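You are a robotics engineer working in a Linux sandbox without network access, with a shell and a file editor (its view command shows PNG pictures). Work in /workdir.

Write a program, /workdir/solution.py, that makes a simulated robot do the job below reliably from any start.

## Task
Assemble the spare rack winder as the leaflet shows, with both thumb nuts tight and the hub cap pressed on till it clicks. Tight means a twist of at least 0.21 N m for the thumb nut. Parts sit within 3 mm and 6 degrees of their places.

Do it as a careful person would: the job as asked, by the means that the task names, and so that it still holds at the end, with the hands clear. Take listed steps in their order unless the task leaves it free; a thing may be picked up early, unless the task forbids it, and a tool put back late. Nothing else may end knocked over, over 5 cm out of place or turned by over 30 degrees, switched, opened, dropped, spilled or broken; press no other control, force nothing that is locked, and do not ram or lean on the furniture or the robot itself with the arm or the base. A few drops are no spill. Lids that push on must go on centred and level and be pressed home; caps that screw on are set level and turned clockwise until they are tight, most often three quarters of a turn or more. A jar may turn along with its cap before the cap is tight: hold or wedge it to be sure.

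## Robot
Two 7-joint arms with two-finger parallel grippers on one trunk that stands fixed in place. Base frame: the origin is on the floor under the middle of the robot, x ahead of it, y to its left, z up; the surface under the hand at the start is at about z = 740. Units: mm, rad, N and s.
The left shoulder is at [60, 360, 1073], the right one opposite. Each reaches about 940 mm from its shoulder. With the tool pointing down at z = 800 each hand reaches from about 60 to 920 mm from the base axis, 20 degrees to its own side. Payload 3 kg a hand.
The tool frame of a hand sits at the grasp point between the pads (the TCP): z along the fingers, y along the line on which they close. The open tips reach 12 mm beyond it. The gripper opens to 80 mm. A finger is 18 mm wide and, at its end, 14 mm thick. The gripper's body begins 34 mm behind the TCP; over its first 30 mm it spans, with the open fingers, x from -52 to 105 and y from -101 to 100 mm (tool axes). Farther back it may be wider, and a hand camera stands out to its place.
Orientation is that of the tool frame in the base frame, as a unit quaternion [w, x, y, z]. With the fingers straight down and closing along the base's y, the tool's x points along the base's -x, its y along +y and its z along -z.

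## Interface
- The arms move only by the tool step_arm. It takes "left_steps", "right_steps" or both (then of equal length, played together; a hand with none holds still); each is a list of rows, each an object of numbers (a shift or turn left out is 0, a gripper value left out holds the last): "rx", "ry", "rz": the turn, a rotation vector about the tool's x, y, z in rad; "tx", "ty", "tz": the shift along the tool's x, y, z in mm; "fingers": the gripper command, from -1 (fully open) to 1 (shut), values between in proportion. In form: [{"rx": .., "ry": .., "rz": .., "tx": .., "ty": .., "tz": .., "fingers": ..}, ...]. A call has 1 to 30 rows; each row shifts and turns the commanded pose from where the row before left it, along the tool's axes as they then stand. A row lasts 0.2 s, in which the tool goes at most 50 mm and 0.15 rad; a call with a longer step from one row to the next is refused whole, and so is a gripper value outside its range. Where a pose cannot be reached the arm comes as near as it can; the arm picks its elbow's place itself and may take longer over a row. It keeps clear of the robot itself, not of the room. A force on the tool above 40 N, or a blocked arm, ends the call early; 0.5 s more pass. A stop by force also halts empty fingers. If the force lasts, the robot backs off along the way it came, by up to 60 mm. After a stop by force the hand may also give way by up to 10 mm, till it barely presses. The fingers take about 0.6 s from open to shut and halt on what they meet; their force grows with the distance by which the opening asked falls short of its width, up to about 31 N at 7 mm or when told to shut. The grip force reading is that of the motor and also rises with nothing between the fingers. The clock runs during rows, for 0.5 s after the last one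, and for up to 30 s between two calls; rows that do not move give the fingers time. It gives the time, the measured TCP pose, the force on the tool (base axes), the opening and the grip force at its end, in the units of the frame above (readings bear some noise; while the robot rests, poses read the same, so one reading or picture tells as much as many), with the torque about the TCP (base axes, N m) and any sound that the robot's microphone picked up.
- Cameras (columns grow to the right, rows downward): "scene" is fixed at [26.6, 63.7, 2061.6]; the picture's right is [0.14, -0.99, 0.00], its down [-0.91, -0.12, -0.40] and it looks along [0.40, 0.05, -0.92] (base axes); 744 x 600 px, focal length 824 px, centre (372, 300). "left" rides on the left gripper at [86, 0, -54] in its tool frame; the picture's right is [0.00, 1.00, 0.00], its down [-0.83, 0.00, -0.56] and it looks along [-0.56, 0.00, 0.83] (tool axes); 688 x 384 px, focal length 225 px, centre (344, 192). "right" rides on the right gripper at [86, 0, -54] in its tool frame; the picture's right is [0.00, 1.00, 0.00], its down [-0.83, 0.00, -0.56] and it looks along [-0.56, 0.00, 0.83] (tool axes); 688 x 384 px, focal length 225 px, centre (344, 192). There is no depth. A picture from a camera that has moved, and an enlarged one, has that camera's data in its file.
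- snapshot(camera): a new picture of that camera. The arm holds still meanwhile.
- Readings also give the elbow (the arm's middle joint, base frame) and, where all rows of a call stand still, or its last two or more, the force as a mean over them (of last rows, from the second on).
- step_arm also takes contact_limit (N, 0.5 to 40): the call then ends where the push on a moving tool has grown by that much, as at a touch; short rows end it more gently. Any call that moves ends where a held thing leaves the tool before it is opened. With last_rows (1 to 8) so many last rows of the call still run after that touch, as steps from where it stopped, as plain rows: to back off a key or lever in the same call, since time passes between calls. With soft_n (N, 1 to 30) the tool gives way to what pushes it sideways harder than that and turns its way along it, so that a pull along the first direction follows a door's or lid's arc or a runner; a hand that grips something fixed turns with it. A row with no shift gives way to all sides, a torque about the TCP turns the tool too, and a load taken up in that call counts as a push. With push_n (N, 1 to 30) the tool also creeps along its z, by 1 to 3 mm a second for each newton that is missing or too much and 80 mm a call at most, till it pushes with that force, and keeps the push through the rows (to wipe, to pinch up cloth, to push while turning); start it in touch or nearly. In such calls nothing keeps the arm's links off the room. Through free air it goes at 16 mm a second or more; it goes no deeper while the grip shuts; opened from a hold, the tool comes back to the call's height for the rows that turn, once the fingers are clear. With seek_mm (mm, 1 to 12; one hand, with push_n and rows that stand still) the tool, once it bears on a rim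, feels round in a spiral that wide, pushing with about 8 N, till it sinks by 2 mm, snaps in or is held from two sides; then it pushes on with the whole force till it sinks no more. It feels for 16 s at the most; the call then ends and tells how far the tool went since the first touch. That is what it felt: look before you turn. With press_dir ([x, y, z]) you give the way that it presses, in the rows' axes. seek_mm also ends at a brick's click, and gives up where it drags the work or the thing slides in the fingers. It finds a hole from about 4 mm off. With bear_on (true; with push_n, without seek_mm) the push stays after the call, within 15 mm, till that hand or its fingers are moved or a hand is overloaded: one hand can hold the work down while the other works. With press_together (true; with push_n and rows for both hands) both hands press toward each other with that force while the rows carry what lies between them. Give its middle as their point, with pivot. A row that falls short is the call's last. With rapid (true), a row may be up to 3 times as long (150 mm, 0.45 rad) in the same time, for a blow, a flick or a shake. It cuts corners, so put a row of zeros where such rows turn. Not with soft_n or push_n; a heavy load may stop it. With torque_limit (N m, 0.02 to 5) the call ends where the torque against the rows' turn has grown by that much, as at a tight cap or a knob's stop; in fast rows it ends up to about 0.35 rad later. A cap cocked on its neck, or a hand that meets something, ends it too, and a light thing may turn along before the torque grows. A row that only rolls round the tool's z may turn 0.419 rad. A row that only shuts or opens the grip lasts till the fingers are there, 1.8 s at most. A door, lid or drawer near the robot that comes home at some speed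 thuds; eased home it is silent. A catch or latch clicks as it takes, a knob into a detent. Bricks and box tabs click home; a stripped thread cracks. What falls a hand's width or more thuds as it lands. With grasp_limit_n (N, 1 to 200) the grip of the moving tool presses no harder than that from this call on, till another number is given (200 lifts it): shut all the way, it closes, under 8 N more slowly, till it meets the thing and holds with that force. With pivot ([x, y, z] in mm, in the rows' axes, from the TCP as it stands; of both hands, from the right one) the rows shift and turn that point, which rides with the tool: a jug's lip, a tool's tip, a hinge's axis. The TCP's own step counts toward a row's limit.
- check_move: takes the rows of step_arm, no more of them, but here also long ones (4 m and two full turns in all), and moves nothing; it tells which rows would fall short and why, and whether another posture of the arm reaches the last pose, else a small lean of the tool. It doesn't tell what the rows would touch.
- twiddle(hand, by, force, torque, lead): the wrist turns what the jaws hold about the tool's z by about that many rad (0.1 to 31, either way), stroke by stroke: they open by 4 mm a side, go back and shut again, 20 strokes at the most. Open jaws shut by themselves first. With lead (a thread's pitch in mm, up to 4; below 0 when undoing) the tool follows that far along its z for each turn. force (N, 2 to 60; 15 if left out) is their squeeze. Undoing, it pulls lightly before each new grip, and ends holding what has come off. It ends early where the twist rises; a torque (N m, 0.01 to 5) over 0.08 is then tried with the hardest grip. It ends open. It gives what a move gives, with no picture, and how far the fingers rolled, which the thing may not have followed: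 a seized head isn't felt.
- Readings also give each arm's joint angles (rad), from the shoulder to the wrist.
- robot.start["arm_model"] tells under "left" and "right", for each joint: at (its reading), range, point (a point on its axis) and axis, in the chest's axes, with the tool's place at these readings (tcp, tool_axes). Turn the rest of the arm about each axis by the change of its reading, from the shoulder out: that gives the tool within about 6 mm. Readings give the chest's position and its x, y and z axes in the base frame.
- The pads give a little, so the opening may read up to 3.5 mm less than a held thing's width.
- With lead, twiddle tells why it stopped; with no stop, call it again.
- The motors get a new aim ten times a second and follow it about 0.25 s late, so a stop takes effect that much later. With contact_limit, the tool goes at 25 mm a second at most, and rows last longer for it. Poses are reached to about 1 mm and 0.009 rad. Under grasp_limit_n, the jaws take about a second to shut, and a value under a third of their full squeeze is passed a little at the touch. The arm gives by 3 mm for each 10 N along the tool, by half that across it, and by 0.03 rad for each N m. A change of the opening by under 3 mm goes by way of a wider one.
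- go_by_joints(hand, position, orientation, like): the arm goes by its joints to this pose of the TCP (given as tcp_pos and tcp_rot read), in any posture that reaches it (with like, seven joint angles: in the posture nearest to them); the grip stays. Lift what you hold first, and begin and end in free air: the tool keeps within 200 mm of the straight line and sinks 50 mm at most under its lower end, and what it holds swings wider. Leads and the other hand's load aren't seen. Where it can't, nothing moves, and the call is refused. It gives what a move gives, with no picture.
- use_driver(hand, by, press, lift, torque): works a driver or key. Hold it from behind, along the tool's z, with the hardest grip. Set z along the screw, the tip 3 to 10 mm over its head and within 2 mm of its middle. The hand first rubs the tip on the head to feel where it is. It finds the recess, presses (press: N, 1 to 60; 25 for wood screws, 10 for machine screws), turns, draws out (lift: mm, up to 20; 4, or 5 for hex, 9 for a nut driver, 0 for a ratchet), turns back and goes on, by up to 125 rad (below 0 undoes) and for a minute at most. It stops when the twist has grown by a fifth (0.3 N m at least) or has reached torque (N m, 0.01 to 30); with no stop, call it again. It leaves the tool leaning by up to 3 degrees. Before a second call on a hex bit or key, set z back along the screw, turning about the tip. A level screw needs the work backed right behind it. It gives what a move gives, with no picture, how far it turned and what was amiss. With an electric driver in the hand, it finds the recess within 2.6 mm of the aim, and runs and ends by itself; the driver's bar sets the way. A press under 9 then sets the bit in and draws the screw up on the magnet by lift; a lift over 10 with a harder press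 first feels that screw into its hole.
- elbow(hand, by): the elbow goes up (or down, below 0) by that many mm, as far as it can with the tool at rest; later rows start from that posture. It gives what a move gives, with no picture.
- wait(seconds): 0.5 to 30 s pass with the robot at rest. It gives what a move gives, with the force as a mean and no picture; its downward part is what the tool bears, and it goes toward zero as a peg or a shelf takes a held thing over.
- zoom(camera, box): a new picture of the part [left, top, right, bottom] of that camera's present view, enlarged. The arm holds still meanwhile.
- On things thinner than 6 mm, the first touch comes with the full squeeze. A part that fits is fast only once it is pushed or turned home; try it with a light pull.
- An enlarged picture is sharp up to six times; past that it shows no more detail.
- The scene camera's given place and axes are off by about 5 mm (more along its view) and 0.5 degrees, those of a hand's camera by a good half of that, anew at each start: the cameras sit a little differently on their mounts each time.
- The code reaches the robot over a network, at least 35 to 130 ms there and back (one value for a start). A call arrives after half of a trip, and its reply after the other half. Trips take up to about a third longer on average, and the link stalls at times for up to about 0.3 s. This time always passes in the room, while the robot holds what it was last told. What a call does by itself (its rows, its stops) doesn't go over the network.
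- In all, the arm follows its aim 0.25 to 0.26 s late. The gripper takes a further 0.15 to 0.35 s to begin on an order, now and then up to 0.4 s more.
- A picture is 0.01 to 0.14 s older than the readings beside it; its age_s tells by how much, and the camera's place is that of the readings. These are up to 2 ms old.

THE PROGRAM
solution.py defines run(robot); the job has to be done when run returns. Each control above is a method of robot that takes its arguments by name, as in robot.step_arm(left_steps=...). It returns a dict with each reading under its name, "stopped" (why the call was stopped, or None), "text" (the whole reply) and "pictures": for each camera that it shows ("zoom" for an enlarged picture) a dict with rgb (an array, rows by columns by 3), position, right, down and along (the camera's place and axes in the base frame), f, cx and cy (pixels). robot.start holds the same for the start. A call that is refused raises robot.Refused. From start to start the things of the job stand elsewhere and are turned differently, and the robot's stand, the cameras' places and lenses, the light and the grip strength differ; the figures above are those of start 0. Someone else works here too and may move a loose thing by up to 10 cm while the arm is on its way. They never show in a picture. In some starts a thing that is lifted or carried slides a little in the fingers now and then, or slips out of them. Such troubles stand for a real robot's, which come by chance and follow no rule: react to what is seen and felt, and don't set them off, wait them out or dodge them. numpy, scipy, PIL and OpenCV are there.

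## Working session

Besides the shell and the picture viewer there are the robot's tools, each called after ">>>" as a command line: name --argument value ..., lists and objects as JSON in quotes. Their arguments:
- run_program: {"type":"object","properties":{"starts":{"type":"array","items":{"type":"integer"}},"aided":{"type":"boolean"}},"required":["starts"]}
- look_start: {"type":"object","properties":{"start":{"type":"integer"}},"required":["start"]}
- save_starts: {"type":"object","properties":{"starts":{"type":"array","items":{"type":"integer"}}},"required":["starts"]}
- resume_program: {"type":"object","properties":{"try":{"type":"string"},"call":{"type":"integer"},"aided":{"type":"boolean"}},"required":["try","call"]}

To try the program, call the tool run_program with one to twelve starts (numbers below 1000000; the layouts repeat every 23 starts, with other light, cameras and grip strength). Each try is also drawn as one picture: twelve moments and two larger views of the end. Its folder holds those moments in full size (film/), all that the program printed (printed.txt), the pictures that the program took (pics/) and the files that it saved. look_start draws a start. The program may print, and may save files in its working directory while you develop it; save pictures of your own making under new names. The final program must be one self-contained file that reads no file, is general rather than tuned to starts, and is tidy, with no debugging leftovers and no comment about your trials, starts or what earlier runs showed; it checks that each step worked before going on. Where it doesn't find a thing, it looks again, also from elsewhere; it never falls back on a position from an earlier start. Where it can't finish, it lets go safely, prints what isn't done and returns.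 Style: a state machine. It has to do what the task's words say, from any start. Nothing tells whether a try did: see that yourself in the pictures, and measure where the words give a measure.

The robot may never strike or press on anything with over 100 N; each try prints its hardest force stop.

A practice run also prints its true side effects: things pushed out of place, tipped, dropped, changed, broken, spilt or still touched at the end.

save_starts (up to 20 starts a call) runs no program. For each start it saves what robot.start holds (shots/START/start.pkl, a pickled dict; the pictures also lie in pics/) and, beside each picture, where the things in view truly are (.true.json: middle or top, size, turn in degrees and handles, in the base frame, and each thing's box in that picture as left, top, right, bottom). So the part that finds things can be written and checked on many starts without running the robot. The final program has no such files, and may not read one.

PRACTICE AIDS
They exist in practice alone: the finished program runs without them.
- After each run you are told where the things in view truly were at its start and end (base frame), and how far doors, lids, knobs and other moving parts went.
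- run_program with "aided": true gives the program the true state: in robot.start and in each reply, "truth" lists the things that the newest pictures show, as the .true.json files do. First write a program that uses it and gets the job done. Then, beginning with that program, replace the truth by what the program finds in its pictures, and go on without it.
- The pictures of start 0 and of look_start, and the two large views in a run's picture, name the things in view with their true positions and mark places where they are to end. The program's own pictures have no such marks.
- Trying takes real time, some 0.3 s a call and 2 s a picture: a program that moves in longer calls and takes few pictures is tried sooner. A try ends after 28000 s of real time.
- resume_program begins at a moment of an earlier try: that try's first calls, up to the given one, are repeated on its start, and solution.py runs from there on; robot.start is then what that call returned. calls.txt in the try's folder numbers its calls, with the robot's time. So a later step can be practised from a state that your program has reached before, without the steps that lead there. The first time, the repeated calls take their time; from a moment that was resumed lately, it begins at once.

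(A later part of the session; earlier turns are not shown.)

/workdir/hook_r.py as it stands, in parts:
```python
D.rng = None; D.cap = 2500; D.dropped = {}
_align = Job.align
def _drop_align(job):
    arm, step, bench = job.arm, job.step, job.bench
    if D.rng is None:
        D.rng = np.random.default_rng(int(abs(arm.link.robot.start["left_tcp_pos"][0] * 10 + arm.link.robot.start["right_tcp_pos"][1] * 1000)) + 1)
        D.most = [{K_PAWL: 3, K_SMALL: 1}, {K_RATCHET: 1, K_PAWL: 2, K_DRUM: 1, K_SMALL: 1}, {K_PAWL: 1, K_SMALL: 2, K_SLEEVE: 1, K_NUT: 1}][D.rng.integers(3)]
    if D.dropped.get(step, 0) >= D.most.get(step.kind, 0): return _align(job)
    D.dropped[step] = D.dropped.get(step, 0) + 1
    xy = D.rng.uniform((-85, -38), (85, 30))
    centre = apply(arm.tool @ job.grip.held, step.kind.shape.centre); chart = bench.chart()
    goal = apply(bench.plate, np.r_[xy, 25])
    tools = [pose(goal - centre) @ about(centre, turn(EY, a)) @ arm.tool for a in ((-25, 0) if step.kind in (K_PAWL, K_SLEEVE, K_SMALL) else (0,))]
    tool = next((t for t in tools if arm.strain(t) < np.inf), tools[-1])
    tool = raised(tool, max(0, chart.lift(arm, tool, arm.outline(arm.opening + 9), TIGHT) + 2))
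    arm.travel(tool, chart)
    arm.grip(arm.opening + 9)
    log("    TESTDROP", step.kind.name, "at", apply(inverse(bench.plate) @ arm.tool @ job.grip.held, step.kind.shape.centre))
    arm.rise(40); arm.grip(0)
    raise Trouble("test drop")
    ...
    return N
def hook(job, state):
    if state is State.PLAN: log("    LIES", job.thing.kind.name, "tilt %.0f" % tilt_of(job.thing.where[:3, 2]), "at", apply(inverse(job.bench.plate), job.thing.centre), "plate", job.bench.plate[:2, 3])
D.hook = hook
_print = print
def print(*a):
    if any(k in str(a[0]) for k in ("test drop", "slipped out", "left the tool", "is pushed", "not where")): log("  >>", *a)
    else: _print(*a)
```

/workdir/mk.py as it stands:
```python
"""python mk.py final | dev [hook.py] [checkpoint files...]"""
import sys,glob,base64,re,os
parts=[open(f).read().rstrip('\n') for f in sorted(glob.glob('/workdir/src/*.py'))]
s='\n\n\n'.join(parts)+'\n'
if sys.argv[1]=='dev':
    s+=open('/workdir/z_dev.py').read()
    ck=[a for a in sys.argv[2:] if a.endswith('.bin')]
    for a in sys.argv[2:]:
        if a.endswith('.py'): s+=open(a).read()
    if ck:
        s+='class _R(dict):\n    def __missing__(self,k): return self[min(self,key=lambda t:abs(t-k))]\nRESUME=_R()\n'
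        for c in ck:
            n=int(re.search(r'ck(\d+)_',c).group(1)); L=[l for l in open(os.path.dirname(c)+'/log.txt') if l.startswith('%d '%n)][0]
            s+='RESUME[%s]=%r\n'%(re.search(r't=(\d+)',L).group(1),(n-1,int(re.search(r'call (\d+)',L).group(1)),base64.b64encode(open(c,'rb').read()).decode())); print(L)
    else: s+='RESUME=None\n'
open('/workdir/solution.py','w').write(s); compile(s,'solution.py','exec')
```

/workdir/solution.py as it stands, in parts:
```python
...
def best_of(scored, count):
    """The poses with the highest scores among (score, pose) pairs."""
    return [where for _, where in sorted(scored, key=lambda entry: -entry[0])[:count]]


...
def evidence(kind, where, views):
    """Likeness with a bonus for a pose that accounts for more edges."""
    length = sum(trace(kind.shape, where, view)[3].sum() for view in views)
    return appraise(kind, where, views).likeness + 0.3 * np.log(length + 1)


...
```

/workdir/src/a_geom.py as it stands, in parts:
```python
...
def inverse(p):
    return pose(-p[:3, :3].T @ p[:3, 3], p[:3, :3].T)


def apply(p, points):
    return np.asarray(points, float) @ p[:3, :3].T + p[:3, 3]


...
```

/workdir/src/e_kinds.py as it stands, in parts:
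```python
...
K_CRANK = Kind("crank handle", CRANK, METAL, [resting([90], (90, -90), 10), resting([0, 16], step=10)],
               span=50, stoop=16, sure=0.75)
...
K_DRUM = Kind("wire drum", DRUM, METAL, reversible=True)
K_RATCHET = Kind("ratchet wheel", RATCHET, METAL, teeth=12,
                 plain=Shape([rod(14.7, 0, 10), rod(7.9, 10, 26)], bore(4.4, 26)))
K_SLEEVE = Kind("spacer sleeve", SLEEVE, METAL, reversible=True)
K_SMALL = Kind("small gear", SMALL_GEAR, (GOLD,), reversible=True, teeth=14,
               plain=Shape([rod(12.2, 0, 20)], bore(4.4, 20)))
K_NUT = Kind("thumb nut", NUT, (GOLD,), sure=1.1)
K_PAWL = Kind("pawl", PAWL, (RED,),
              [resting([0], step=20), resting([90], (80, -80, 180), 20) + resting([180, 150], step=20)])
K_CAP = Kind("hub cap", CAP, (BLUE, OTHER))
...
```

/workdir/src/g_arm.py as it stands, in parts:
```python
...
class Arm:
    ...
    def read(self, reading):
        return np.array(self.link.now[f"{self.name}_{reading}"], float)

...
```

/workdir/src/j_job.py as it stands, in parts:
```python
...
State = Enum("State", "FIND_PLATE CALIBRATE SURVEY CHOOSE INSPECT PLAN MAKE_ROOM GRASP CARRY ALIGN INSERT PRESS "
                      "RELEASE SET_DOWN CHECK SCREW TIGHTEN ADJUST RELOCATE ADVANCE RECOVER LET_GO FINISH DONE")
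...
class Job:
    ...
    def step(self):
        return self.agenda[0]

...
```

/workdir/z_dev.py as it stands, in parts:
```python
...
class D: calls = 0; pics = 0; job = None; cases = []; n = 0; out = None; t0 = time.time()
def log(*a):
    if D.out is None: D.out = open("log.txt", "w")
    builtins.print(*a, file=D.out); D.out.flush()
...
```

```bash
cd /workdir && python - <<'EOF'
s=open('hook_r.py').read()
s=s.replace('D.cap = 2500','D.cap = 2250')
s=s.replace("[{K_PAWL: 3, K_SMALL: 1}, {K_RATCHET: 1, K_PAWL: 2, K_DRUM: 1, K_SMALL: 1}, {K_PAWL: 1, K_SMALL: 2, K_SLEEVE: 1, K_NUT: 1}]","[{K_SMALL: 1, K_CAP: 1}, {K_RATCHET: 1, K_CRANK: 1, K_CAP: 1}, {K_SMALL: 1, K_NUT: 1}]")
s=s.replace("xy = D.rng.uniform((-85, -38), (85, 30))","""xy = {K_RATCHET: [(-44, 3)], K_SMALL: [(-30, -22), (-24, -26), (-38, 16)], K_NUT: [(44, -10), (-40, 0), (0, 5)], K_CAP: [(-35, 0), (-10, -5)], K_CRANK: [(-20, 0)]}[step.kind]
    xy = np.array(xy[D.rng.integers(len(xy))]) + D.rng.uniform(-2, 2, 2)""")
s=s.replace("def hook(job, state):\n","def hook(job, state):\n    if state is State.SCREW: return State.ADVANCE\n")
s+='''_perched = perched
def perched(kind, bench, views, refuted):
    t = time.time(); T = _perched(kind, bench, views, refuted)
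    log("    PERCHED", kind.name, "%.0fs" % (time.time() - t), [("%.2f" % x.likeness, apply(inverse(bench.plate), x.centre)) for x in T])
    return T
'''
open('hook_t.py','w').write(s)
EOF
python mk.py dev hook_t.py; mkdir -p old/src_033; cp src/* old/src_033/; awk 'length>120' src/*
```

```text
    return [thing for thing in best_of([(evidence(kind, t.where, views), t) for t in things], 1) if thing.likeness > 0.45]
```

>>> run_program --starts '[299,301,305,308,309,311,316,319,302,304,310,314]' --aided true

```text
start 299: the program ran to its end; ended at 1093 s after 622 calls; force stops 0; side effects: none; picture: runs/033_start299/film.png
truly, at the start (base frame, mm): wire drum middle [583.0, 420.0, 756.0], turned -90.0 degrees; wire drum middle [462.0, 91.0, 747.0], turned -70.0 degrees; large gear middle [438.0, 378.0, 749.0], turned 172.0 degrees; ratchet wheel middle [485.0, 225.0, 753.0], turned -115.0 degrees; small gear middle [667.0, 339.0, 759.0], turned 50.0 degrees; pawl middle [710.0, 67.0, 750.0], turned -88.0 degrees; spacer sleeve middle [500.0, -21.0, 764.0], turned 40.0 degrees; spacer sleeve middle [489.0, -82.0, 764.0], turned -28.0 degrees; cover plate middle [713.0, -190.0, 761.0], turned -90.0 degrees; crank handle middle [590.0, -113.0, 758.0], turned -102.0 degrees; thumb nut middle [773.0, 84.0, 747.0], turned 169.0 degrees; thumb nut middle [440.0, -170.0, 747.0], turned -66.0 degrees; hub cap middle [707.0, -63.0, 757.0], turned 68.0 degrees; green parts board middle [643.0, 330.0, 744.0], turned -90.0 degrees; beige parts board middle [643.0, -190.0, 755.0], turned -90.0 degrees; winder wall plate middle [618.0, 70.0, 792.0], turned -90.0 degrees
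truly, at the end (base frame, mm): wire drum middle [618.0, 90.0, 755.0], turned 166.0 degrees; wire drum middle [618.0, 90.0, 769.0], turned -73.0 degrees; large gear middle [617.0, 90.0, 785.0], turned 139.0 degrees; ratchet wheel middle [618.0, 45.0, 761.0], turned -132.0 degrees; small gear middle [618.0, 45.0, 784.0], turned 18.0 degrees; pawl middle [591.0, 30.0, 758.0], turned -109.0 degrees; spacer sleeve middle [618.0, 143.0, 772.0], turned 30.0 degrees; spacer sleeve middle [617.0, -2.0, 772.0], turned 33.0 degrees; cover plate middle [618.0, 70.0, 799.0], turned -90.0 degrees; crank handle middle [643.0, 14.0, 837.0], turned -50.0 degrees; thumb nut middle [618.0, 142.0, 818.0], turned 174.0 degrees; thumb nut middle [617.0, -2.0, 818.0], turned -53.0 degrees; hub cap middle [618.0, 45.0, 842.0], turned 86.0 degrees; red t-shirt middle [691.0, 575.0, 776.0]; yellow t-shirt middle [706.0, -434.0, 776.0]; white wash tub middle [698.0, 579.0, 762.0], turned 90.0 degrees
The ratchet wheel did not go on.
The thumb nut does not show under the hand.
end: left 0 states 189 calls 622 real 2201 cpu 329

start 301: the program ran to its end; ended at 992 s after 539 calls; force stops 0; side effects: none; picture: runs/033_start301/film.png
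truly, at the start (base frame, mm): wire drum middle [527.0, 287.0, 754.0], turned -46.0 degrees; wire drum middle [406.0, 176.0, 747.0], turned -83.0 degrees; large gear middle [756.0, 298.0, 758.0], turned 134.0 degrees; ratchet wheel middle [652.0, 111.0, 762.0], turned -20.0 degrees; small gear middle [552.0, 214.0, 759.0], turned 153.0 degrees; pawl middle [520.0, -77.0, 750.0], turned -46.0 degrees; spacer sleeve middle [723.0, -402.0, 773.0], turned 116.0 degrees; spacer sleeve middle [479.0, -368.0, 764.0], turned 11.0 degrees; cover plate middle [713.0, -290.0, 761.0], turned -90.0 degrees; crank handle middle [522.0, -291.0, 754.0], turned 5.0 degrees; thumb nut middle [731.0, 40.0, 747.0], turned 145.0 degrees; thumb nut middle [823.0, -288.0, 747.0], turned 163.0 degrees; hub cap middle [545.0, -237.0, 757.0], turned -11.0 degrees; beige parts board middle [643.0, -290.0, 755.0], turned -90.0 degrees; green parts board middle [643.0, 230.0, 744.0], turned -90.0 degrees; yellow t-shirt middle [706.0, -534.0, 776.0]
truly, at the end (base frame, mm): wire drum middle [618.0, -11.0, 755.0], turned -117.0 degrees; wire drum middle [618.0, -10.0, 769.0], turned -101.0 degrees; large gear middle [618.0, -11.0, 785.0], turned 118.0 degrees; ratchet wheel middle [618.0, -56.0, 761.0], turned -28.0 degrees; pawl middle [591.0, -70.0, 758.0], turned -110.0 degrees; spacer sleeve middle [617.0, -103.0, 772.0], turned -28.0 degrees; spacer sleeve middle [617.0, 42.0, 772.0], turned 49.0 degrees; cover plate middle [617.0, -30.0, 799.0], turned -90.0 degrees; crank handle middle [693.0, -15.0, 772.0], turned 55.0 degrees; thumb nut middle [618.0, 41.0, 818.0], turned 149.0 degrees; thumb nut middle [618.0, -103.0, 818.0], turned -172.0 degrees; hub cap middle [545.0, -237.0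, 757.0], turned -11.0 degrees; winder wall plate middle [618.0, -31.0, 792.0], turned -90.0 degrees; beige parts board middle [643.0, -290.0, 755.0], turned -90.0 degrees; red t-shirt middle [690.0, 474.0, 776.0]; white wash tub middle [698.0, 478.0, 762.0], turned 90.0 degrees
The ratchet wheel does not show under the hand.
carry: the thumb nut is no longer in the fingers
CUT by dev cap
end: left 4 states 156 calls 539 real 2281 cpu 469

start 305: the program ran to its end; ended at 1089 s after 588 calls; force stops 0; side effects: none; picture: runs/033_start305/film.png
truly, at the start (base frame, mm): wire drum middle [795.0, 453.0, 756.0], turned 120.0 degrees; wire drum middle [687.0, 446.0, 756.0], turned -99.0 degrees; large gear middle [483.0, 406.0, 749.0], turned -51.0 degrees; ratchet wheel middle [846.0, 375.0, 753.0], turned -130.0 degrees; small gear middle [649.0, 292.0, 759.0], turned 121.0 degrees; pawl middle [810.0, 128.0, 750.0], turned -57.0 degrees; spacer sleeve middle [552.0, -104.0, 748.0], turned 92.0 degrees; spacer sleeve middle [641.0, -116.0, 773.0], turned 67.0 degrees; cover plate middle [763.0, -140.0, 761.0], turned -90.0 degrees; crank handle middle [471.0, 147.0, 750.0], turned 40.0 degrees; thumb nut middle [516.0, 81.0, 747.0], turned 14.0 degrees; thumb nut middle [584.0, -217.0, 756.0], turned -82.0 degrees; hub cap middle [817.0, 36.0, 748.0], turned -71.0 degrees; beige parts board middle [693.0, -140.0, 755.0], turned -90.0 degrees; green parts board middle [693.0, 380.0, 744.0], turned -90.0 degrees; yellow t-shirt middle [756.0, -384.0, 776.0]
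truly, at the end (base frame, mm): wire drum middle [668.0, 141.0, 755.0], turned -15.0 degrees; wire drum middle [667.0, 141.0, 769.0], turned 109.0 degrees; large gear middle [667.0, 141.0, 785.0], turned -75.0 degrees; ratchet wheel middle [667.0, 96.0, 761.0], turned -163.0 degrees; small gear middle [667.0, 96.0, 784.0], turned 93.0 degrees; pawl middle [640.0, 81.0, 758.0], turned -110.0 degrees; spacer sleeve middle [668.0, 193.0, 772.0], turned 175.0 degrees; spacer sleeve middle [666.0, 49.0, 772.0], turned 72.0 degrees; cover plate middle [667.0, 121.0, 799.0], turned -90.0 degrees; crank handle middle [693.0, 65.0, 837.0], turned -50.0 degrees; thumb nut middle [668.0, 193.0, 818.0], turned 39.0 degrees; thumb nut middle [667.0, 49.0, 818.0], turned -66.0 degrees; hub cap middle [667.0, 96.0, 842.0], turned -64.0 degrees; green parts board middle [693.0, 380.0, 744.0], turned -90.0 degrees; red t-shirt middle [740.0, 624.0, 776.0]
end: left 0 states 178 calls 588 real 2161 cpu 321

start 308: the program ran to its end; ended at 1212 s after 652 calls; force stops 0; side effects: none; picture: runs/033_start308/film.png
truly, at the start (base frame, mm): wire drum middle [513.0, 139.0, 747.0], turned -51.0 degrees; wire drum middle [648.0, 297.0, 756.0], turned 61.0 degrees; large gear middle [793.0, 308.0, 758.0], turned -90.0 degrees; ratchet wheel middle [829.0, 29.0, 753.0], turned -175.0 degrees; small gear middle [628.0, -6.0, 750.0], turned -123.0 degrees; pawl middle [792.0, 190.0, 759.0], turned 159.0 degrees; spacer sleeve middle [664.0, -168.0, 773.0], turned 99.0 degrees; spacer sleeve middle [606.0, -291.0, 764.0], turned -69.0 degrees; cover plate middle [813.0, -290.0, 761.0], turned -90.0 degrees; crank handle middle [612.0, -199.0, 754.0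], turned 1.0 degrees; thumb nut middle [755.0, -179.0, 756.0], turned -14.0 degrees; thumb nut middle [613.0, -129.0, 747.0], turned -8.0 degrees; hub cap middle [698.0, -212.0, 757.0], turned -85.0 degrees; green parts board middle [743.0, 230.0, 744.0], turned -90.0 degrees; beige parts board middle [743.0, -290.0, 755.0], turned -90.0 degrees; winder wall plate middle [718.0, -30.0, 792.0], turned -90.0 degrees
truly, at the end (base frame, mm): wire drum middle [718.0, -10.0, 769.0], turned -52.0 degrees; wire drum middle [718.0, -10.0, 755.0], turned 31.0 degrees; large gear middle [718.0, -10.0, 785.0], turned 124.0 degrees; ratchet wheel middle [718.0, -55.0, 761.0], turned 77.0 degrees; small gear middle [718.0, -55.0, 784.0], turned -137.0 degrees; pawl middle [691.0, -69.0, 758.0], turned -111.0 degrees; spacer sleeve middle [718.0, 42.0, 772.0], turned 111.0 degrees; spacer sleeve middle [718.0, -101.0, 772.0], turned -51.0 degrees; cover plate middle [718.0, -30.0, 799.0], turned -90.0 degrees; crank handle middle [743.0, -86.0, 837.0], turned -50.0 degrees; thumb nut middle [718.0, -102.0, 818.0], turned 0.0 degrees; thumb nut middle [718.0, 42.0, 818.0], turned -6.0 degrees; hub cap middle [718.0, -55.0, 842.0], turned -68.0 degrees
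end: left 0 states 197 calls 652 real 2218 cpu 334

start 309: the program ran to its end; ended at 1135 s after 593 calls; force stops 0; side effects: none; picture: runs/033_start309/film.png
truly, at the start (base frame, mm): wire drum middle [668.0, 216.0, 756.0], turned 113.0 degrees; wire drum middle [536.0, 201.0, 747.0], turned -135.0 degrees; large gear middle [599.0, 314.0, 749.0], turned -36.0 degrees; ratchet wheel middle [580.0, 55.0, 753.0], turned 150.0 degrees; small gear middle [617.0, 114.0, 750.0], turned 40.0 degrees; pawl middle [805.0, -24.0, 750.0], turned 165.0 degrees; spacer sleeve middle [590.0, -210.0, 764.0], turned 62.0 degrees; spacer sleeve middle [588.0, -368.0, 764.0], turned -151.0 degrees; cover plate middle [813.0, -240.0, 761.0], turned -90.0 degrees; crank handle middle [736.0, -235.0, 758.0], turned 177.0 degrees; thumb nut middle [593.0, -129.0, 747.0], turned 78.0 degrees; thumb nut middle [876.0, -277.0, 747.0], turned -117.0 degrees; hub cap middle [641.0, 20.0, 748.0], turned -44.0 degrees; winder wall plate middle [718.0, 20.0, 792.0], turned -90.0 degrees; green parts board middle [743.0, 280.0, 744.0], turned -90.0 degrees; beige parts board middle [743.0, -240.0, 755.0], turned -90.0 degrees
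truly, at the end (base frame, mm): wire drum middle [718.0, 40.0, 755.0], turned 126.0 degrees; wire drum middle [718.0, 40.0, 769.0], turned -148.0 degrees; large gear middle [718.0, 40.0, 785.0], turned -68.0 degrees; ratchet wheel middle [718.0, -5.0, 761.0], turned 136.0 degrees; small gear middle [717.0, -5.0, 784.0], turned 33.0 degrees; pawl middle [691.0, -20.0, 758.0], turned -109.0 degrees; spacer sleeve middle [719.0, 93.0, 772.0], turned 91.0 degrees; spacer sleeve middle [717.0, -52.0, 772.0], turned -124.0 degrees; cover plate middle [717.0, 21.0, 799.0], turned -90.0 degrees; crank handle middle [744.0, -35.0, 837.0], turned -50.0 degrees; thumb nut middle [718.0, 92.0, 818.0], turned 117.0 degrees; thumb nut middle [718.0, -52.0, 818.0], turned -95.0 degrees; hub cap middle [718.0, -5.0, 842.0], turned -77.0 degrees
end: left 0 states 186 calls 593 real 2169 cpu 313

start 311: the program ran to its end; ended at 1082 s after 609 calls; force stops 0; side effects: none; picture: runs/033_start311/film.png
truly, at the start (base frame, mm): wire drum middle [786.0, 322.0, 756.0], turned 83.0 degrees; wire drum middle [586.0, 344.0, 747.0], turned -95.0 degrees; large gear middle [883.0, 456.0, 755.0], turned 95.0 degrees; ratchet wheel middle [834.0, 177.0, 753.0], turned -121.0 degrees; small gear middle [843.0, 382.0, 759.0], turned -64.0 degrees; pawl middle [834.0, 53.0, 750.0], turned -39.0 degrees; spacer sleeve middle [588.0, 118.0, 764.0], turned -78.0 degrees; spacer sleeve middle [604.0, -140.0, 748.0], turned -92.0 degrees; cover plate middle [813.0, -140.0, 761.0], turned -90.0 degrees; crank handle middle [738.0, -79.0, 784.0], turned -90.0 degrees; thumb nut middle [621.0, -68.0, 749.0], turned -134.0 degrees; thumb nut middle [829.0, -21.0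, 756.0], turned -30.0 degrees; hub cap middle [558.0, -156.0, 748.0], turned -15.0 degrees; beige parts board middle [743.0, -140.0, 755.0], turned -90.0 degrees; yellow t-shirt middle [806.0, -384.0, 776.0]; blue wash tub middle [798.0, -388.0, 762.0], turned 90.0 degrees
truly, at the end (base frame, mm): wire drum middle [717.0, 140.0, 769.0], turned 64.0 degrees; wire drum middle [717.0, 141.0, 755.0], turned -124.0 degrees; large gear middle [717.0, 141.0, 785.0], turned 59.0 degrees; ratchet wheel middle [717.0, 95.0, 761.0], turned -134.0 degrees; small gear middle [717.0, 96.0, 784.0], turned -52.0 degrees; pawl middle [691.0, 81.0, 758.0], turned -109.0 degrees; spacer sleeve middle [717.0, 193.0, 772.0], turned -62.0 degrees; spacer sleeve middle [717.0, 49.0, 772.0], turned 158.0 degrees; cover plate middle [717.0, 121.0, 799.0], turned -90.0 degrees; crank handle middle [742.0, 64.0, 837.0], turned -51.0 degrees; thumb nut middle [717.0, 49.0, 818.0], turned -127.0 degrees; thumb nut middle [717.0, 193.0, 818.0], turned -18.0 degrees; hub cap middle [717.0, 96.0, 842.0], turned 5.0 degrees
end: left 0 states 181 calls 609 real 2045 cpu 294

start 316: the program ran to its end; ended at 1184 s after 667 calls; force stops 0; side effects: none; picture: runs/033_start316/film.png
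truly, at the start (base frame, mm): wire drum middle [635.0, 340.0, 756.0], turned -148.0 degrees; wire drum middle [586.0, 133.0, 747.0], turned 58.0 degrees; large gear middle [656.0, 245.0, 758.0], turned 94.0 degrees; ratchet wheel middle [599.0, 55.0, 753.0], turned -24.0 degrees; small gear middle [769.0, 217.0, 759.0], turned 41.0 degrees; pawl middle [535.0, 288.0, 750.0], turned 148.0 degrees; spacer sleeve middle [660.0, -126.0, 773.0], turned -109.0 degrees; spacer sleeve middle [455.0, -219.0, 764.0], turned 133.0 degrees; cover plate middle [813.0, -240.0, 761.0], turned -90.0 degrees; crank handle middle [807.0, 77.0, 750.0], turned -85.0 degrees; thumb nut middle [570.0, -344.0, 747.0], turned -110.0 degrees; thumb nut middle [905.0, -292.0, 747.0], turned -163.0 degrees; hub cap middle [577.0, -60.0, 748.0], turned 135.0 degrees; beige parts board middle [743.0, -240.0, 755.0], turned -90.0 degrees; green parts board middle [743.0, 280.0, 744.0], turned -90.0 degrees; yellow t-shirt middle [806.0, -484.0, 776.0]
truly, at the end (base frame, mm): wire drum middle [718.0, 40.0, 755.0], turned -161.0 degrees; wire drum middle [718.0, 40.0, 769.0], turned 59.0 degrees; large gear middle [718.0, 41.0, 785.0], turned 87.0 degrees; ratchet wheel middle [718.0, -5.0, 761.0], turned -43.0 degrees; small gear middle [718.0, -5.0, 784.0], turned -3.0 degrees; pawl middle [691.0, -20.0, 758.0], turned -109.0 degrees; spacer sleeve middle [717.0, 92.0, 772.0], turned -128.0 degrees; spacer sleeve middle [718.0, -51.0, 772.0], turned 169.0 degrees; cover plate middle [718.0, 20.0, 799.0], turned -90.0 degrees; crank handle middle [744.0, -36.0, 837.0], turned -50.0 degrees; thumb nut middle [718.0, -52.0, 818.0], turned -99.0 degrees; thumb nut middle [718.0, 92.0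, 818.0], turned -139.0 degrees; hub cap middle [718.0, -5.0, 842.0], turned 126.0 degrees
end: left 0 states 195 calls 667 real 2176 cpu 324

start 319: the program ran to its end; ended at 1245 s after 660 calls; force stops 0; side effects: none; picture: runs/033_start319/film.png
truly, at the start (base frame, mm): wire drum middle [536.0, 154.0, 756.0], turned 14.0 degrees; wire drum middle [640.0, 138.0, 756.0], turned 105.0 degrees; large gear middle [445.0, 250.0, 749.0], turned 145.0 degrees; ratchet wheel middle [818.0, 231.0, 753.0], turned -47.0 degrees; small gear middle [746.0, 133.0, 759.0], turned -9.0 degrees; pawl middle [700.0, 282.0, 759.0], turned -138.0 degrees; spacer sleeve middle [414.0, -192.0, 764.0], turned -115.0 degrees; spacer sleeve middle [466.0, -210.0, 764.0], turned -143.0 degrees; cover plate middle [713.0, -290.0, 761.0], turned -90.0 degrees; crank handle middle [504.0, 13.0, 749.0], turned 131.0 degrees; thumb nut middle [792.0, -331.0, 747.0], turned -30.0 degrees; thumb nut middle [524.0, -387.0, 749.0], turned -54.0 degrees; hub cap middle [573.0, -315.0, 757.0], turned 106.0 degrees; beige parts board middle [643.0, -290.0, 755.0], turned -90.0 degrees; green parts board middle [643.0, 230.0, 744.0], turned -90.0 degrees; winder wall plate middle [618.0, -30.0, 792.0], turned -90.0 degrees
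truly, at the end (base frame, mm): wire drum middle [618.0, -10.0, 755.0], turned -1.0 degrees; wire drum middle [618.0, -10.0, 769.0], turned 74.0 degrees; large gear middle [618.0, -10.0, 785.0], turned 152.0 degrees; ratchet wheel middle [618.0, -55.0, 761.0], turned -80.0 degrees; small gear middle [618.0, -55.0, 784.0], turned -19.0 degrees; pawl middle [591.0, -70.0, 758.0], turned -110.0 degrees; spacer sleeve middle [618.0, 42.0, 772.0], turned -83.0 degrees; spacer sleeve middle [618.0, -102.0, 772.0], turned -81.0 degrees; cover plate middle [619.0, -30.0, 799.0], turned -90.0 degrees; crank handle middle [644.0, -86.0, 837.0], turned -50.0 degrees; thumb nut middle [618.0, 42.0, 818.0], turned 14.0 degrees; thumb nut middle [618.0, -102.0, 818.0], turned -26.0 degrees; hub cap middle [618.0, -55.0, 842.0], turned 131.0 degrees; winder wall plate middle [618.0, -30.0, 792.0], turned -90.0 degrees; winder leaflet middle [889.0, -42.0, 873.0], turned -93.0 degrees; beige parts board middle [647.0, -291.0, 755.0], turned -91.0 degrees
CUT by dev cap
end: left 3 states 195 calls 660 real 2253 cpu 353

start 302: the program ran to its end; ended at 1198 s after 667 calls; force stops 0; side effects: none; picture: runs/033_start302/film.png
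truly, at the start (base frame, mm): wire drum middle [686.0, 320.0, 756.0], turned -143.0 degrees; wire drum middle [557.0, 305.0, 756.0], turned 87.0 degrees; large gear middle [687.0, 431.0, 758.0], turned -159.0 degrees; ratchet wheel middle [519.0, 478.0, 753.0], turned 88.0 degrees; small gear middle [489.0, 351.0, 750.0], turned 50.0 degrees; pawl middle [755.0, 353.0, 759.0], turned -36.0 degrees; spacer sleeve middle [662.0, -125.0, 773.0], turned -124.0 degrees; spacer sleeve middle [732.0, 47.0, 764.0], turned 17.0 degrees; cover plate middle [713.0, -140.0, 761.0], turned -90.0 degrees; crank handle middle [537.0, 105.0, 753.0], turned -119.0 degrees; thumb nut middle [721.0, 137.0, 747.0], turned -61.0 degrees; thumb nut middle [535.0, -18.0, 756.0], turned 58.0 degrees; hub cap middle [425.0, -177.0, 748.0], turned -103.0 degrees; beige parts board middle [643.0, -140.0, 755.0], turned -90.0 degrees; green parts board middle [650.0, 373.0, 744.0], turned -89.0 degrees; yellow t-shirt middle [706.0, -384.0, 776.0]
truly, at the end (base frame, mm): wire drum middle [619.0, 141.0, 755.0], turned -172.0 degrees; wire drum middle [619.0, 142.0, 769.0], turned 73.0 degrees; large gear middle [619.0, 141.0, 785.0], turned 177.0 degrees; ratchet wheel middle [619.0, 96.0, 761.0], turned 47.0 degrees; small gear middle [619.0, 96.0, 784.0], turned 140.0 degrees; spacer sleeve middle [619.0, 49.0, 772.0], turned -163.0 degrees; spacer sleeve middle [618.0, 193.0, 772.0], turned 62.0 degrees; cover plate middle [619.0, 122.0, 799.0], turned -90.0 degrees; crank handle middle [644.0, 65.0, 837.0], turned -51.0 degrees; thumb nut middle [619.0, 193.0, 818.0], turned -39.0 degrees; thumb nut middle [619.0, 49.0, 818.0], turned 68.0 degrees; hub cap middle [619.0, 96.0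, 842.0], turned -115.0 degrees; winder wall plate middle [619.0, 121.0, 792.0], turned -90.0 degrees; beige parts board middle [643.0, -140.0, 755.0], turned -90.0 degrees; winder leaflet middle [906.0, 106.0, 873.0], turned -93.0 degrees; green parts board middle [650.0, 373.0, 744.0], turned -89.0 degrees
The crank handle is moved to a free spot first.
The thumb nut does not show under the hand.
CUT by dev cap
end: left 3 states 193 calls 667 real 2261 cpu 316

start 304: the program ran to its end; ended at 1138 s after 640 calls; force stops 1, the hardest at 40 N; side effects: none; picture: runs/033_start304/film.png
truly, at the start (base frame, mm): wire drum middle [463.0, 236.0, 747.0], turned -39.0 degrees; wire drum middle [479.0, 355.0, 747.0], turned -41.0 degrees; large gear middle [775.0, 383.0, 755.0], turned 149.0 degrees; ratchet wheel middle [467.0, 482.0, 753.0], turned 137.0 degrees; small gear middle [632.0, 260.0, 759.0], turned 58.0 degrees; pawl middle [747.0, 213.0, 759.0], turned 77.0 degrees; spacer sleeve middle [523.0, -291.0, 764.0], turned 134.0 degrees; spacer sleeve middle [648.0, -129.0, 773.0], turned 36.0 degrees; cover plate middle [713.0, -190.0, 761.0], turned -90.0 degrees; crank handle middle [541.0, 90.0, 750.0], turned 113.0 degrees; thumb nut middle [650.0, -221.0, 756.0], turned -171.0 degrees; thumb nut middle [508.0, -12.0, 747.0], turned 165.0 degrees; hub cap middle [466.0, -129.0, 748.0], turned 72.0 degrees; beige parts board middle [643.0, -190.0, 755.0], turned -90.0 degrees; yellow t-shirt middle [706.0, -434.0, 776.0]; green parts board middle [643.0, 330.0, 744.0], turned -90.0 degrees
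truly, at the end (base frame, mm): wire drum middle [617.0, 90.0, 769.0], turned -57.0 degrees; wire drum middle [617.0, 90.0, 755.0], turned -13.0 degrees; large gear middle [617.0, 90.0, 785.0], turned 115.0 degrees; ratchet wheel middle [618.0, 45.0, 761.0], turned 92.0 degrees; small gear middle [618.0, 45.0, 784.0], turned 74.0 degrees; pawl middle [591.0, 30.0, 758.0], turned -110.0 degrees; spacer sleeve middle [618.0, -1.0, 772.0], turned 149.0 degrees; spacer sleeve middle [617.0, 143.0, 772.0], turned 54.0 degrees; cover plate middle [618.0, 70.0, 799.0], turned -90.0 degrees; crank handle middle [643.0, 14.0, 837.0], turned -51.0 degrees; thumb nut middle [618.0, -2.0, 818.0], turned -151.0 degrees; thumb nut middle [617.0, 142.0, 818.0], turned 156.0 degrees; hub cap middle [618.0, 45.0, 842.0], turned 90.0 degrees; red t-shirt middle [690.0, 574.0, 776.0]; yellow t-shirt middle [706.0, -434.0, 776.0]; white wash tub middle [698.0, 578.0, 762.0], turned 90.0 degrees
grasp: the right arm was stopped: stopped in row 1 (right hand): the force on the tool passed its limit at 40 N (the readings are from after the stop); the commanded pose is now the measured one
The thumb nut does not show under the hand.
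carry: the left arm fell short
end: left 0 states 193 calls 640 real 2165 cpu 330

start 310: the program ran to its end; ended at 1074 s after 612 calls; force stops 0; side effects: none; picture: runs/033_start310/film.png
truly, at the start (base frame, mm): wire drum middle [582.0, 408.0, 756.0], turned 165.0 degrees; wire drum middle [511.0, 132.0, 747.0], turned -33.0 degrees; large gear middle [690.0, 454.0, 758.0], turned -90.0 degrees; ratchet wheel middle [779.0, 388.0, 753.0], turned -123.0 degrees; small gear middle [586.0, 285.0, 759.0], turned 63.0 degrees; pawl middle [384.0, 380.0, 750.0], turned 9.0 degrees; spacer sleeve middle [747.0, 45.0, 764.0], turned -73.0 degrees; spacer sleeve middle [762.0, -165.0, 764.0], turned 61.0 degrees; cover plate middle [713.0, -140.0, 761.0], turned -90.0 degrees; crank handle middle [582.0, -250.0, 758.0], turned -157.0 degrees; thumb nut middle [714.0, 143.0, 747.0], turned 165.0 degrees; thumb nut middle [524.0, -155.0, 751.0], turned -151.0 degrees; hub cap middle [478.0, -61.0, 748.0], turned -6.0 degrees; green parts board middle [640.0, 376.0, 744.0], turned -90.0 degrees; beige parts board middle [643.0, -140.0, 755.0], turned -90.0 degrees; yellow t-shirt middle [706.0, -384.0, 776.0]
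truly, at the end (base frame, mm): wire drum middle [617.0, 141.0, 755.0], turned 136.0 degrees; wire drum middle [618.0, 141.0, 769.0], turned -33.0 degrees; large gear middle [617.0, 141.0, 785.0], turned -130.0 degrees; ratchet wheel middle [617.0, 95.0, 761.0], turned -160.0 degrees; small gear middle [618.0, 96.0, 784.0], turned 43.0 degrees; pawl middle [592.0, 80.0, 758.0], turned -111.0 degrees; spacer sleeve middle [617.0, 193.0, 772.0], turned -122.0 degrees; spacer sleeve middle [617.0, 49.0, 772.0], turned 64.0 degrees; cover plate middle [617.0, 121.0, 799.0], turned -90.0 degrees; crank handle middle [643.0, 65.0, 837.0], turned -51.0 degrees; thumb nut middle [618.0, 193.0, 818.0], turned 176.0 degrees; thumb nut middle [618.0, 49.0, 818.0], turned -127.0 degrees; hub cap middle [618.0, 96.0, 842.0], turned 20.0 degrees; green parts board middle [640.0, 377.0, 744.0], turned -90.0 degrees; red t-shirt middle [690.0, 624.0, 776.0]; yellow t-shirt middle [706.0, -385.0, 776.0]
end: left 0 states 187 calls 612 real 1889 cpu 267

start 314: the program ran to its end; ended at 1221 s after 680 calls; force stops 0; side effects: none; picture: runs/033_start314/film.png
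truly, at the start (base frame, mm): wire drum middle [614.0, 301.0, 756.0], turned -94.0 degrees; wire drum middle [727.0, 195.0, 747.0], turned -137.0 degrees; large gear middle [698.0, 293.0, 758.0], turned -174.0 degrees; ratchet wheel middle [475.0, 252.0, 753.0], turned 49.0 degrees; small gear middle [521.0, 65.0, 750.0], turned -40.0 degrees; pawl middle [718.0, 362.0, 759.0], turned 34.0 degrees; spacer sleeve middle [762.0, -244.0, 764.0], turned 140.0 degrees; spacer sleeve middle [762.0, -167.0, 764.0], turned 107.0 degrees; cover plate middle [713.0, -140.0, 761.0], turned -90.0 degrees; crank handle middle [646.0, 17.0, 753.0], turned -166.0 degrees; thumb nut middle [449.0, -172.0, 747.0], turned -19.0 degrees; thumb nut middle [541.0, -31.0, 756.0], turned -13.0 degrees; hub cap middle [586.0, -57.0, 757.0], turned -76.0 degrees; beige parts board middle [643.0, -140.0, 755.0], turned -90.0 degrees; yellow t-shirt middle [706.0, -384.0, 776.0]; blue wash tub middle [698.0, -388.0, 762.0], turned 90.0 degrees
truly, at the end (base frame, mm): wire drum middle [618.0, 141.0, 755.0], turned -124.0 degrees; wire drum middle [618.0, 141.0, 769.0], turned -94.0 degrees; large gear middle [618.0, 141.0, 785.0], turned 169.0 degrees; ratchet wheel middle [618.0, 95.0, 761.0], turned 32.0 degrees; small gear middle [618.0, 96.0, 784.0], turned -29.0 degrees; pawl middle [592.0, 81.0, 758.0], turned -108.0 degrees; spacer sleeve middle [618.0, 49.0, 772.0], turned 174.0 degrees; spacer sleeve middle [618.0, 192.0, 772.0], turned 123.0 degrees; cover plate middle [618.0, 120.0, 799.0], turned -90.0 degrees; crank handle middle [644.0, 65.0, 837.0], turned -50.0 degrees; thumb nut middle [618.0, 49.0, 818.0], turned 11.0 degrees; thumb nut middle [618.0, 193.0, 818.0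], turned 15.0 degrees; hub cap middle [618.0, 96.0, 842.0], turned -68.0 degrees; green parts board middle [643.0, 381.0, 744.0], turned -90.0 degrees; red t-shirt middle [690.0, 624.0, 776.0]; yellow t-shirt middle [706.0, -384.0, 776.0]
The crank handle is moved to a free spot first.
end: left 0 states 199 calls 680 real 2239 cpu 346
```

```bash
cd /workdir && grep -n "best_of(\[(evidence(kind, t.where" src/i_pose.py && awk 'length>120{print FILENAME": "FNR": "length}' src/*.py; ls; ls runs | tail -15; diff -r src old/src_033 && echo same
```

```text
113:    return [thing for thing in best_of([(evidence(kind, t.where, views), t) for t in things], 1) if thing.likeness > 0.45]
src/i_pose.py: 113: 122
c1.py
c10.py
c7.py
c8.py
cs.py
dev.py
ds.py
e.py
e21.py
e22.py
e23.py
e31.py
e32.py
e33.py
e34.py
e35.py
ed.py
h1.py
h2.py
h3.py
h4.py
h5.py
h6.py
hk1.py
hnew.py
hook_a.py
hook_drop.py
hook_n.py
hook_p.py
hook_r.py
hook_t.py
hv.py
hv2.py
lg.sh
m1.py
mc.py
mc2.py
mc3.py
mc4.py
mc_028_start299.pkl
mc_028_start311.pkl
mk.py
mont.py
n1.py
nv.py
o1.txt
o2.txt
old
p1.py
p2.py
p3.py
p4.py
p5.py
p6.py
p7.py
pics
q1.py
q2.py
q3.py
q4.py
q5.py
runs
s1.py
s2.py
s3.py
s4.py
s5.py
shots
solution.py
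src
start0
t.py
t2.py
unused.py
v
w1.py
w2.py
x1.py
x2.py
x3.py
x4.py
z_dev.py
032_start313
032_start316
032_start319
033_start299
033_start301
033_start302
033_start304
033_start305
033_start308
033_start309
033_start310
033_start311
033_start314
033_start316
033_start319
same
```

```bash
cd /workdir && grep -n "def perched" -A32 src/i_pose.py; cat mk.py
```

```text
96:def perched(kind, bench, views, refuted):
97-    """A part that has fallen onto the winder, as a list of one or none. It is sought patch by patch on all levels."""
98-    chart, scored = Chart(bench.floor, bench.bodies()), []
99-    places = apply(bench.plate, lattice(np.arange(-115, 116, 2.5), np.arange(-60, 61, 2.5), [0]))
100-    views = sorted((view for view in views if view.shows(places).mean() > 0.2),
101-                   key=lambda view: np.linalg.norm(view.eye - bench.plate[:3, 3]))[:4]
102-    for rotation in itertools.chain(*kind.rests) if views else ():
103-        start = pose(-apply(rotation, kind.shape.centre)) @ rotation
104-        rests = places + chart.overlap(places[:, None] + bearing_points(kind, start), 0)[:, None] * EZ
105-        patches = rests // (50, 50, 20)
106-        for patch in np.unique(patches, axis=0):
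107-            own = rests[(patches == patch).all(1)]
108-            middle = own[len(own) // 2]
109-            scored.append(best_shift(kind.plain, pose(middle) @ start, views, own - middle, 1.4))
110-    things = [best_fit(kind, [start], views) for start in best_of(scored, 100)]
111-    things = [thing for thing in things if np.mean(chart.depths(bearing_points(kind, thing.where), 0) > 3) < 0.15
112-              and all(np.linalg.norm(thing.centre - other.centre) > 8 for other in refuted)]
113-    return [thing for thing in best_of([(evidence(kind, t.where, views), t) for t in things], 1) if thing.likeness > 0.45]
"""python mk.py final | dev [hook.py] [checkpoint files...]"""
import sys,glob,base64,re,os
parts=[open(f).read().rstrip('\n') for f in sorted(glob.glob('/workdir/src/*.py'))]
s='\n\n\n'.join(parts)+'\n'
if sys.argv[1]=='dev':
    s+=open('/workdir/z_dev.py').read()
    ck=[a for a in sys.argv[2:] if a.endswith('.bin')]
    for a in sys.argv[2:]:
        if a.endswith('.py'): s+=open(a).read()
    if ck:
        s+='class _R(dict):\n    def __missing__(self,k): return self[min(self,key=lambda t:abs(t-k))]\nRESUME=_R()\n'
        for c in ck:
            n=int(re.search(r'ck(\d+)_',c).group(1)); L=[l for l in open(os.path.dirname(c)+'/log.txt') if l.startswith('%d '%n)][0]
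            s+='RESUME[%s]=%r\n'%(re.search(r't=(\d+)',L).group(1),(n-1,int(re.search(r'call (\d+)',L).group(1)),base64.b64encode(open(c,'rb').read()).decode())); print(L)
    else: s+='RESUME=None\n'
open('/workdir/solution.py','w').write(s); compile(s,'solution.py','exec')
```

```bash
cd /workdir && export OMP_NUM_THREADS=1 && python - <<'E'
p='src/i_pose.py'
s=open(p).read()
old="    return [thing for thing in best_of([(evidence(kind, t.where, views), t) for t in things], 1) if thing.likeness > 0.45]\n"
new="    best = best_of([(evidence(kind, thing.where, views), thing) for thing in things], 1)\n    return [thing for thing in best if thing.likeness > 0.45]\n"
assert old in s
open(p,'w').write(s.replace(old,new))
E
python mk.py final && cp solution.py old/final_034.py && python unused.py; wc solution.py; awk 'length>120' solution.py | wc -l; python -c "import solution; print('ok')"; grep -n -i -E "open\(|pickle|trial|debug|TODO|start [0-9]" solution.py | head; python -m pyflakes solution.py 2>&1 | head
```

```text
never read: ['row']
colour_match {'row'}
offset {'where', 'plate'}
preference {'plate'}
bodies {'plate'}
  2606  15355 128474 solution.py
0
ok
python3.13: No module named pyflakes
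```

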